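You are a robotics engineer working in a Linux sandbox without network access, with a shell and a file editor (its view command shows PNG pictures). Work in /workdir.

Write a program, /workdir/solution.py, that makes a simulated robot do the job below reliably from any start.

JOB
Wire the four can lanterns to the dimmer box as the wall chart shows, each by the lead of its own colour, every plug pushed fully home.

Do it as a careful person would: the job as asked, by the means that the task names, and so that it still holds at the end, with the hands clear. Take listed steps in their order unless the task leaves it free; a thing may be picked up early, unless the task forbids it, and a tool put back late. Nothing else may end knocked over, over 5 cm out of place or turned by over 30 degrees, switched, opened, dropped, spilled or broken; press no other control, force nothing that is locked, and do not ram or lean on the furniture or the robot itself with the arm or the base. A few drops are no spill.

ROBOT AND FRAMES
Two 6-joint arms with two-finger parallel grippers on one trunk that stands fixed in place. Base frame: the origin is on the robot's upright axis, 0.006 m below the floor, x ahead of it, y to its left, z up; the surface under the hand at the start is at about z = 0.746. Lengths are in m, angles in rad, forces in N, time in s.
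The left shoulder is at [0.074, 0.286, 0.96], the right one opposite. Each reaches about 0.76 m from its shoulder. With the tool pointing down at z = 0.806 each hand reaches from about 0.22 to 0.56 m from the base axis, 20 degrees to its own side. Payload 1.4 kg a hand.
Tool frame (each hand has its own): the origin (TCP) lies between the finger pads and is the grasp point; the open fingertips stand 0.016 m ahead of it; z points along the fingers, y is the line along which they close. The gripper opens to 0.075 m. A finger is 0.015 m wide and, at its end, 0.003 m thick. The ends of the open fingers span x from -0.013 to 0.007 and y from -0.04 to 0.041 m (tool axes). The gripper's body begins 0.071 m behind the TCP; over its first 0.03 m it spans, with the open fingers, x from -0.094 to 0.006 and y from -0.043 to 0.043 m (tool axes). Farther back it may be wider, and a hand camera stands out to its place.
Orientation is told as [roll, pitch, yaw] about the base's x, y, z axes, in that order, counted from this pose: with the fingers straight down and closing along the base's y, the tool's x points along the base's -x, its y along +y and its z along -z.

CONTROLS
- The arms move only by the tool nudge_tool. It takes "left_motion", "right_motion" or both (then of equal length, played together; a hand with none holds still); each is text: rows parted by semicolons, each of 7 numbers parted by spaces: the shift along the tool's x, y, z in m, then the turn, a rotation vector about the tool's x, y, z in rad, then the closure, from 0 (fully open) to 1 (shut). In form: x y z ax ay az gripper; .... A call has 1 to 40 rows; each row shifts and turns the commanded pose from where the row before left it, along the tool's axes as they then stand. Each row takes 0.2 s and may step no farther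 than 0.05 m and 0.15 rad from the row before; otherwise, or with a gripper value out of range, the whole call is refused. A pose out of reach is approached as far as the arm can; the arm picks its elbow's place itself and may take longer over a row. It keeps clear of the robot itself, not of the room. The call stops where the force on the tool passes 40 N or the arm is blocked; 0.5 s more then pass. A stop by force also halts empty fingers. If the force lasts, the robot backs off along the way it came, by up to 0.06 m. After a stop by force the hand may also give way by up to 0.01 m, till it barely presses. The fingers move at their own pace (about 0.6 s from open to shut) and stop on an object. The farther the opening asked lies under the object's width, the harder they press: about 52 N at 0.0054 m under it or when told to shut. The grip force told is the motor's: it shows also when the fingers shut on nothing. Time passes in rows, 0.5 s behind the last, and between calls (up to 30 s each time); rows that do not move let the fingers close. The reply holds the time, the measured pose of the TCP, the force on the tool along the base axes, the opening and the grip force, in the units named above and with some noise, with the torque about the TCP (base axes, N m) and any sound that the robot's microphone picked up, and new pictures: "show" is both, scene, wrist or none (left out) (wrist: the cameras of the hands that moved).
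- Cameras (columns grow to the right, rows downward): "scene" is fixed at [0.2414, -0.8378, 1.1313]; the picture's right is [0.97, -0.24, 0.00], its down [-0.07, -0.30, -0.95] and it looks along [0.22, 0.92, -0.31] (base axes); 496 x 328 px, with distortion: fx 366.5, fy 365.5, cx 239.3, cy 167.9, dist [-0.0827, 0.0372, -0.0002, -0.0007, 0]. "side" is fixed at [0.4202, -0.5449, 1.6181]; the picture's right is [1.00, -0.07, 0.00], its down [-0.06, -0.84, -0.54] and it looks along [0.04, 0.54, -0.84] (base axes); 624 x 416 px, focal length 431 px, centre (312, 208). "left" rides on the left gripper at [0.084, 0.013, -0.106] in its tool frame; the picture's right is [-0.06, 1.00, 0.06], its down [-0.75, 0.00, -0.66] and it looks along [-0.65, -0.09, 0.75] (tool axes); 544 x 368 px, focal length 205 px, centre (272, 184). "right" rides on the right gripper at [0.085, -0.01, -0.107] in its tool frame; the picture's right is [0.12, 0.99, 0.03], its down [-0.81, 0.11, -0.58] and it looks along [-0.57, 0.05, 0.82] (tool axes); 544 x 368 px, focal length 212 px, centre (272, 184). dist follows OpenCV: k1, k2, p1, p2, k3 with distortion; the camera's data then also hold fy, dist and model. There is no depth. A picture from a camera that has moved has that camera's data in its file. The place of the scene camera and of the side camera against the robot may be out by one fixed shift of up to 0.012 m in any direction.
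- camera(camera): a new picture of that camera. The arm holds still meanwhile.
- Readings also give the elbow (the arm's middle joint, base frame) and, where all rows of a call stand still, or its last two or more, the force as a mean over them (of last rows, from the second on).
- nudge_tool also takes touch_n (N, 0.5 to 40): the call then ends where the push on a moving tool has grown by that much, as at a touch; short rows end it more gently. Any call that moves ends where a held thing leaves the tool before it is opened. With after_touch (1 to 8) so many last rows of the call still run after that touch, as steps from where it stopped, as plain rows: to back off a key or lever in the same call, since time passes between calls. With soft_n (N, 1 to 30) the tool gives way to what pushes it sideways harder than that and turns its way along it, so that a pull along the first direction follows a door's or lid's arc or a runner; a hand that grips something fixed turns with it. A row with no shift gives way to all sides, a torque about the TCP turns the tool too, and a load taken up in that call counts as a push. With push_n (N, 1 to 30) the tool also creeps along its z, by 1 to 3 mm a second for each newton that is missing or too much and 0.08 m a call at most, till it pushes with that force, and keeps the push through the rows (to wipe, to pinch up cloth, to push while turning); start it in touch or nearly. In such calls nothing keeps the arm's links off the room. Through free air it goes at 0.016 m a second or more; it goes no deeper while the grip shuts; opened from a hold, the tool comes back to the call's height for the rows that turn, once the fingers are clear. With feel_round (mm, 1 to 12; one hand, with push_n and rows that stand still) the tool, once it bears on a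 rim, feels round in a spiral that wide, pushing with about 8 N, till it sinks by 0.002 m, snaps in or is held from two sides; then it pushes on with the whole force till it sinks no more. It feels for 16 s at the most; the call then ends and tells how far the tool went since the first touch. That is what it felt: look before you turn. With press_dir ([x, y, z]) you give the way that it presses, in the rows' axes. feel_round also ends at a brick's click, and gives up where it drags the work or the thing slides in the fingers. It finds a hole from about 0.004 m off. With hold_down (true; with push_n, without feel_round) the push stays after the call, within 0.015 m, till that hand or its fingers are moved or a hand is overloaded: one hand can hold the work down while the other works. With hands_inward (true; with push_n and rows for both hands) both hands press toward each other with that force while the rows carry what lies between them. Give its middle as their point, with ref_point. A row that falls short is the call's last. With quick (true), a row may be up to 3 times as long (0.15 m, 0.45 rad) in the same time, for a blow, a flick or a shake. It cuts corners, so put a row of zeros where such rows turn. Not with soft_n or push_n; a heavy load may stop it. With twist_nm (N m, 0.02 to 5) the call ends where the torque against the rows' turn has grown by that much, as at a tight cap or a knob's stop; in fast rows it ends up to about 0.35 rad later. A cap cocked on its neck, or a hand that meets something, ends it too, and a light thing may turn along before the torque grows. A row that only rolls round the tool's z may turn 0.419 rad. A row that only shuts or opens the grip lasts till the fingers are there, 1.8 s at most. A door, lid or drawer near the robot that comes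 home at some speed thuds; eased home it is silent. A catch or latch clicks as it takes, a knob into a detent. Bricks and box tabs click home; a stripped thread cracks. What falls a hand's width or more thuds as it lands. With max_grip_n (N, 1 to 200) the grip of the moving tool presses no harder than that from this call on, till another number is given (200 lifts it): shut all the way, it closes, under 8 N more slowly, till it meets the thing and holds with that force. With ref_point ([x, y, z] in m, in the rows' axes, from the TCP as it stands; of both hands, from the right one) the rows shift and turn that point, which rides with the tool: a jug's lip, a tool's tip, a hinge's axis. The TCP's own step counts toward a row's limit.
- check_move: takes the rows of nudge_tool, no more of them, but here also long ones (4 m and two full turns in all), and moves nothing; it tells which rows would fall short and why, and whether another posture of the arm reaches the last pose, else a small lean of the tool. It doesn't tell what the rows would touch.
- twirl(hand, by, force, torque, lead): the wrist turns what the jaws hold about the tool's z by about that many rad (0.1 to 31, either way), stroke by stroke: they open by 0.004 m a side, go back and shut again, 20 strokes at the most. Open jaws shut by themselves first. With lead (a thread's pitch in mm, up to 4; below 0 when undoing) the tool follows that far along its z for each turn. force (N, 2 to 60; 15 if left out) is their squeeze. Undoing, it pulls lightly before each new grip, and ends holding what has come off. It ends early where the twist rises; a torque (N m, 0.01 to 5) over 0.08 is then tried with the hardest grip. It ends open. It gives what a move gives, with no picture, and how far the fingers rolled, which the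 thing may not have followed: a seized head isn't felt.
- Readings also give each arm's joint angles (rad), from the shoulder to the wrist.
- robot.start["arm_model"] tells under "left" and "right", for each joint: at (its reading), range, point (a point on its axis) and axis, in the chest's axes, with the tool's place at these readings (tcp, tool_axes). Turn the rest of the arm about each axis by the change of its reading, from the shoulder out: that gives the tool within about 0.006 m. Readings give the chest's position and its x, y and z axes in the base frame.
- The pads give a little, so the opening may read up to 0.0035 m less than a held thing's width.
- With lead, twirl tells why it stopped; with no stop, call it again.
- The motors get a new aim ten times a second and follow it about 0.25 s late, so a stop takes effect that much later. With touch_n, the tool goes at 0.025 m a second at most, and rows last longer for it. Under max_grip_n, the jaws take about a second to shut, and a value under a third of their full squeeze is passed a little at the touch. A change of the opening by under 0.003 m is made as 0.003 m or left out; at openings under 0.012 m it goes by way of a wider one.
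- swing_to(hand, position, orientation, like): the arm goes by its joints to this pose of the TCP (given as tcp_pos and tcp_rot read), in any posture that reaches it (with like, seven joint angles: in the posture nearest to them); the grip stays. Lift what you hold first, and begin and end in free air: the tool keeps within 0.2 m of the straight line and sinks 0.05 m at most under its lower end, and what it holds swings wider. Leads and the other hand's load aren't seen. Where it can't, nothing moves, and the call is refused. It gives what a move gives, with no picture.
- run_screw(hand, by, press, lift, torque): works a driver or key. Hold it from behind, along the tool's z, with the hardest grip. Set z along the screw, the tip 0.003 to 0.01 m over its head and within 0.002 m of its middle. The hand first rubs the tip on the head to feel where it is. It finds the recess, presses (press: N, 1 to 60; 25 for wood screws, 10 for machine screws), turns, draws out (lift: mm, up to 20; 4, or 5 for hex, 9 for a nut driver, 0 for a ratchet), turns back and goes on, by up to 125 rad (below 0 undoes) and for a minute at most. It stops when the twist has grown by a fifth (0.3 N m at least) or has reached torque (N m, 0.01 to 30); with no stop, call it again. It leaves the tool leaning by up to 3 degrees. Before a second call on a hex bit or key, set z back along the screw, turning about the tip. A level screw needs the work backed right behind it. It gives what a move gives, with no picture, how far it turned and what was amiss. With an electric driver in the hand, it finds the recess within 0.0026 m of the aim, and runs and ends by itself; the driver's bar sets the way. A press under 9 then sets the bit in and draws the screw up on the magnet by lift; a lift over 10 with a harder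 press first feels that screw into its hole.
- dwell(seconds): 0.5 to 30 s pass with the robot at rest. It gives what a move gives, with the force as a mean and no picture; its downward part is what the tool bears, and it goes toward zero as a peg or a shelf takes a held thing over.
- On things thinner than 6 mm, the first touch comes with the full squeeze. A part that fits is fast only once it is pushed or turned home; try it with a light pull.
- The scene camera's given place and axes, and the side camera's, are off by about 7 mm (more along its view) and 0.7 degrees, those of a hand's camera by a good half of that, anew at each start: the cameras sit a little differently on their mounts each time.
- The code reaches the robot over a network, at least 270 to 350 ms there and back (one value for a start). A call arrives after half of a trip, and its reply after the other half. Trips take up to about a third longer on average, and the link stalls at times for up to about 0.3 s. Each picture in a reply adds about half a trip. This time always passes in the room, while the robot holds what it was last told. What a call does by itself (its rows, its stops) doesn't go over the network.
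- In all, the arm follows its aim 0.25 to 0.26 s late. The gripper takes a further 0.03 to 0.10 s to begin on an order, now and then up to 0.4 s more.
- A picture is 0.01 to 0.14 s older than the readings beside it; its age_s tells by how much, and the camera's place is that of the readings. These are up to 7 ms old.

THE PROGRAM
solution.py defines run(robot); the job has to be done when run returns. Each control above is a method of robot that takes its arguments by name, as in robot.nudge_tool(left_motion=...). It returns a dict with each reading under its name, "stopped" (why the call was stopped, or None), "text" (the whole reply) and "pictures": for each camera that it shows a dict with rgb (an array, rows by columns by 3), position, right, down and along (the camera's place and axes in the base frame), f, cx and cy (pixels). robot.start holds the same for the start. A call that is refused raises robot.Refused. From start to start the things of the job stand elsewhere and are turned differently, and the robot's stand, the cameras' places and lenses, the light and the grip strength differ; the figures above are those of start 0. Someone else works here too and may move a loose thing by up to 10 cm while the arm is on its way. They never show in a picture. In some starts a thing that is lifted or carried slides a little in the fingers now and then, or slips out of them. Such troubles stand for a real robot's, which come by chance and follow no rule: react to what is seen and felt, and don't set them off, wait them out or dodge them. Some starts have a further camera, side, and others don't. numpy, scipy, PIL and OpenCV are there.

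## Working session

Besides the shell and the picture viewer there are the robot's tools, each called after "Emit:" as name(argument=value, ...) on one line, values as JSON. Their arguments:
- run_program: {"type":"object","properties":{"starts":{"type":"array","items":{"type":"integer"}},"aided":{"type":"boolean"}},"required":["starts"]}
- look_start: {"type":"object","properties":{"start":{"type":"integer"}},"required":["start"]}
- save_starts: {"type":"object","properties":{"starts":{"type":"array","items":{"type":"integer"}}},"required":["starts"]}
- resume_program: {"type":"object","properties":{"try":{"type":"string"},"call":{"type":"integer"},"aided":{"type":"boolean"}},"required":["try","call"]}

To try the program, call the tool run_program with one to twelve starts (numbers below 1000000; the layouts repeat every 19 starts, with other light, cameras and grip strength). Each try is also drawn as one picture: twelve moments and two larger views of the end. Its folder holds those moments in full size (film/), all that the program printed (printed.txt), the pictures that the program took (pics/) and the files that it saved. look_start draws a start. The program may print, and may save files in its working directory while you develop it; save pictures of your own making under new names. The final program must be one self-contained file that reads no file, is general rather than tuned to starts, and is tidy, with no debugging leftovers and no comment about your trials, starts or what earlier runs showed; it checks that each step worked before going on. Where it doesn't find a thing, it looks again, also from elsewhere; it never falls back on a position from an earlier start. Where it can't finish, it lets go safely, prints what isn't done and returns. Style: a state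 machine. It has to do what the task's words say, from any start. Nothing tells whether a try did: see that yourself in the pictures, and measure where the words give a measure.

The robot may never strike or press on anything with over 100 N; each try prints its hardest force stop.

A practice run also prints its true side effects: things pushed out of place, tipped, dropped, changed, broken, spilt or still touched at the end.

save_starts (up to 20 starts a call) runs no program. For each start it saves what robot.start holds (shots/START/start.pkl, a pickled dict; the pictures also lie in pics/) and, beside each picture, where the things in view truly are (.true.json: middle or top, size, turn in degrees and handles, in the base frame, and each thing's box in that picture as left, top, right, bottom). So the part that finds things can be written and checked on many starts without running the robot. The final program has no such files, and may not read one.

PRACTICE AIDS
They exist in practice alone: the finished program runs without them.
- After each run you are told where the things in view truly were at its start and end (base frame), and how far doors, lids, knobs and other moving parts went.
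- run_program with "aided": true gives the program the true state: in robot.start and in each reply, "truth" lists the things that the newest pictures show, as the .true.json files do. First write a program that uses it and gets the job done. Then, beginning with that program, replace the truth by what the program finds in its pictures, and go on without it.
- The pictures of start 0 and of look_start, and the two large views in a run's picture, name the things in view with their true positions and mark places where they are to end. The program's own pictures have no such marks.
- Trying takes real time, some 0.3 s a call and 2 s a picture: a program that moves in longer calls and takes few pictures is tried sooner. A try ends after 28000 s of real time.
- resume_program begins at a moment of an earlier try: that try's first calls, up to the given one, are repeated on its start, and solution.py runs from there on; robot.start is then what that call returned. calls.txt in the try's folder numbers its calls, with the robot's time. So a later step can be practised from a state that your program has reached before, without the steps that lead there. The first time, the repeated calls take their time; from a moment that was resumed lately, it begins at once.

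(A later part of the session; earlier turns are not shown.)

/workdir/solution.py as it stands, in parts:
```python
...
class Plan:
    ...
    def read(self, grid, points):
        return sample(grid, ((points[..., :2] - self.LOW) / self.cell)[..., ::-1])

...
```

View /workdir/view/a.png

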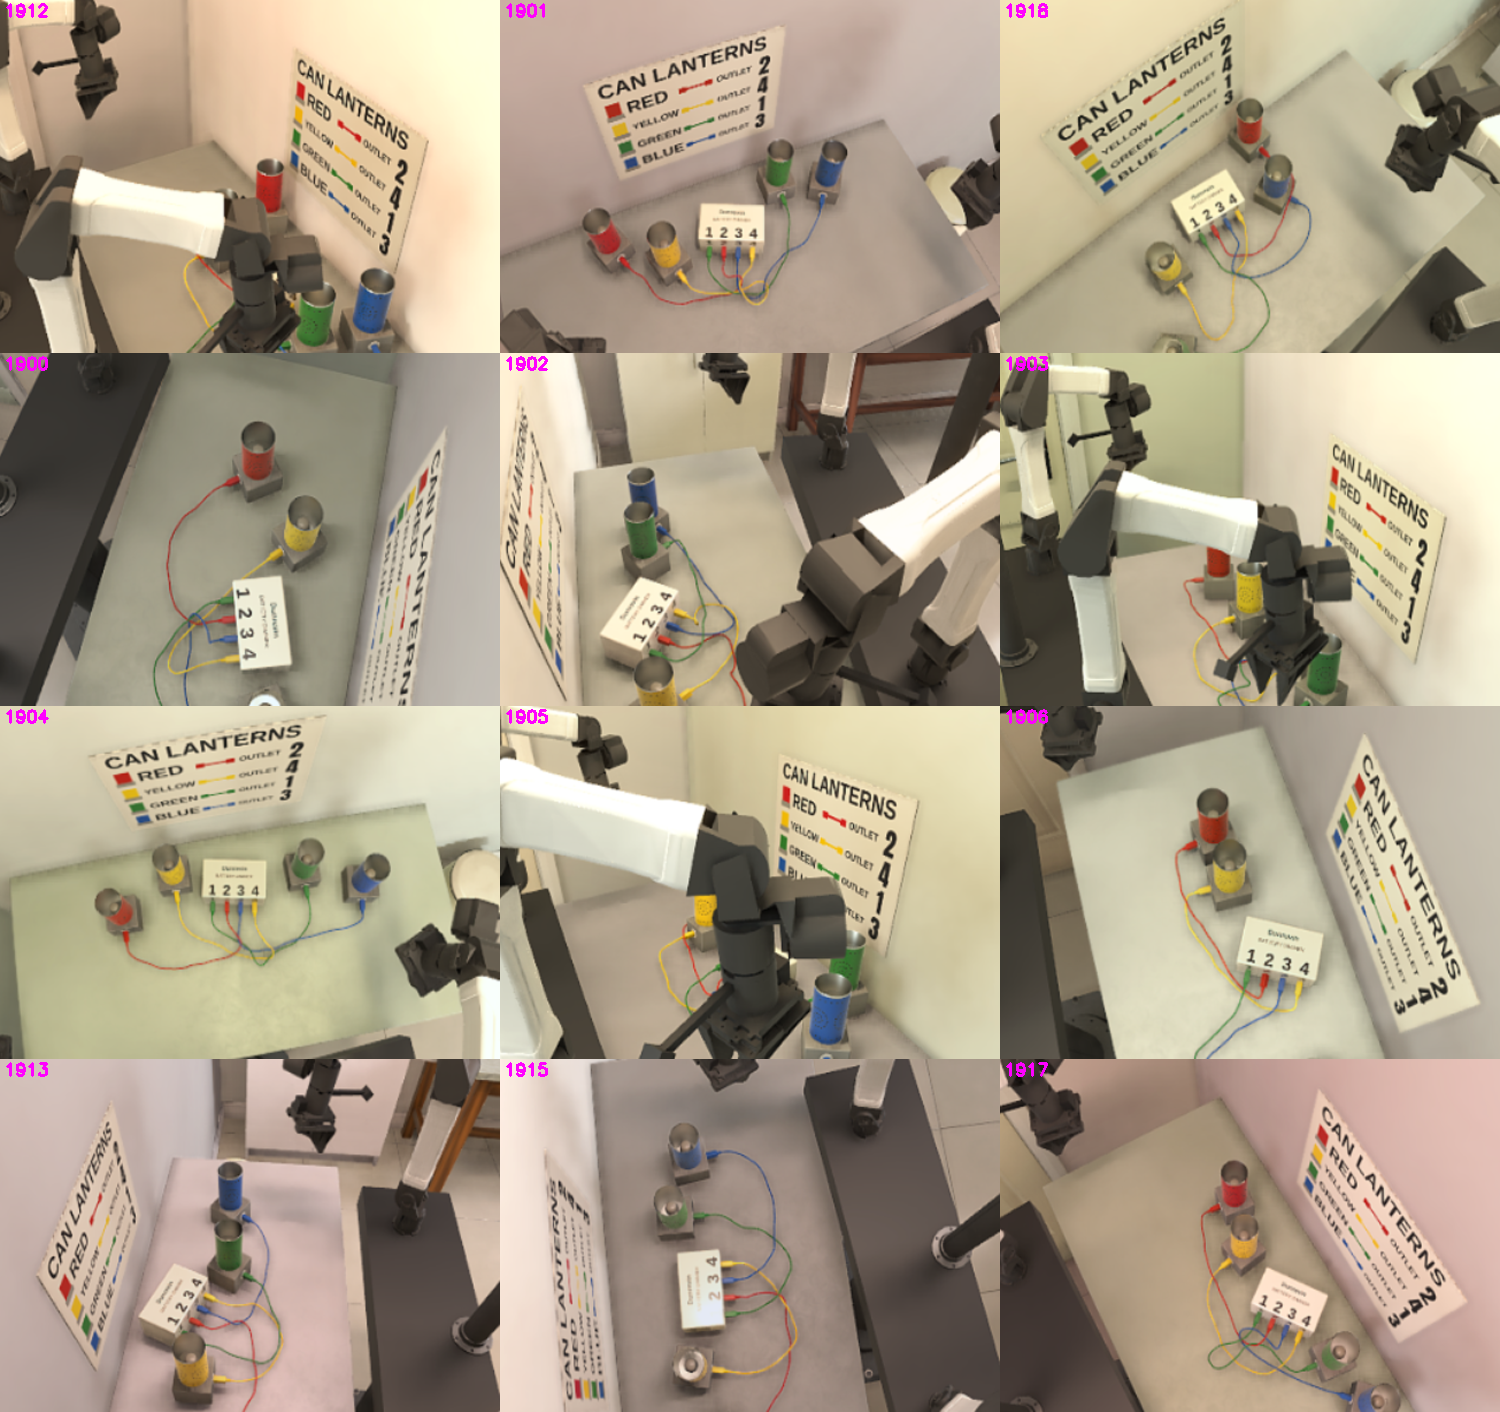

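```bash
cd /workdir && cmp solution.py final_076.py && echo same && python -c "import ast;ast.parse(open('solution.py').read());print('parses')" && wc -l solution.py && grep -nE "open\(|imwrite|imread|pickle|truth|np\.load" solution.py | head
```

```text
same
parses
2345 solution.py
792:    """Where everything is, and how each arm's readings differ from the truth."""
```

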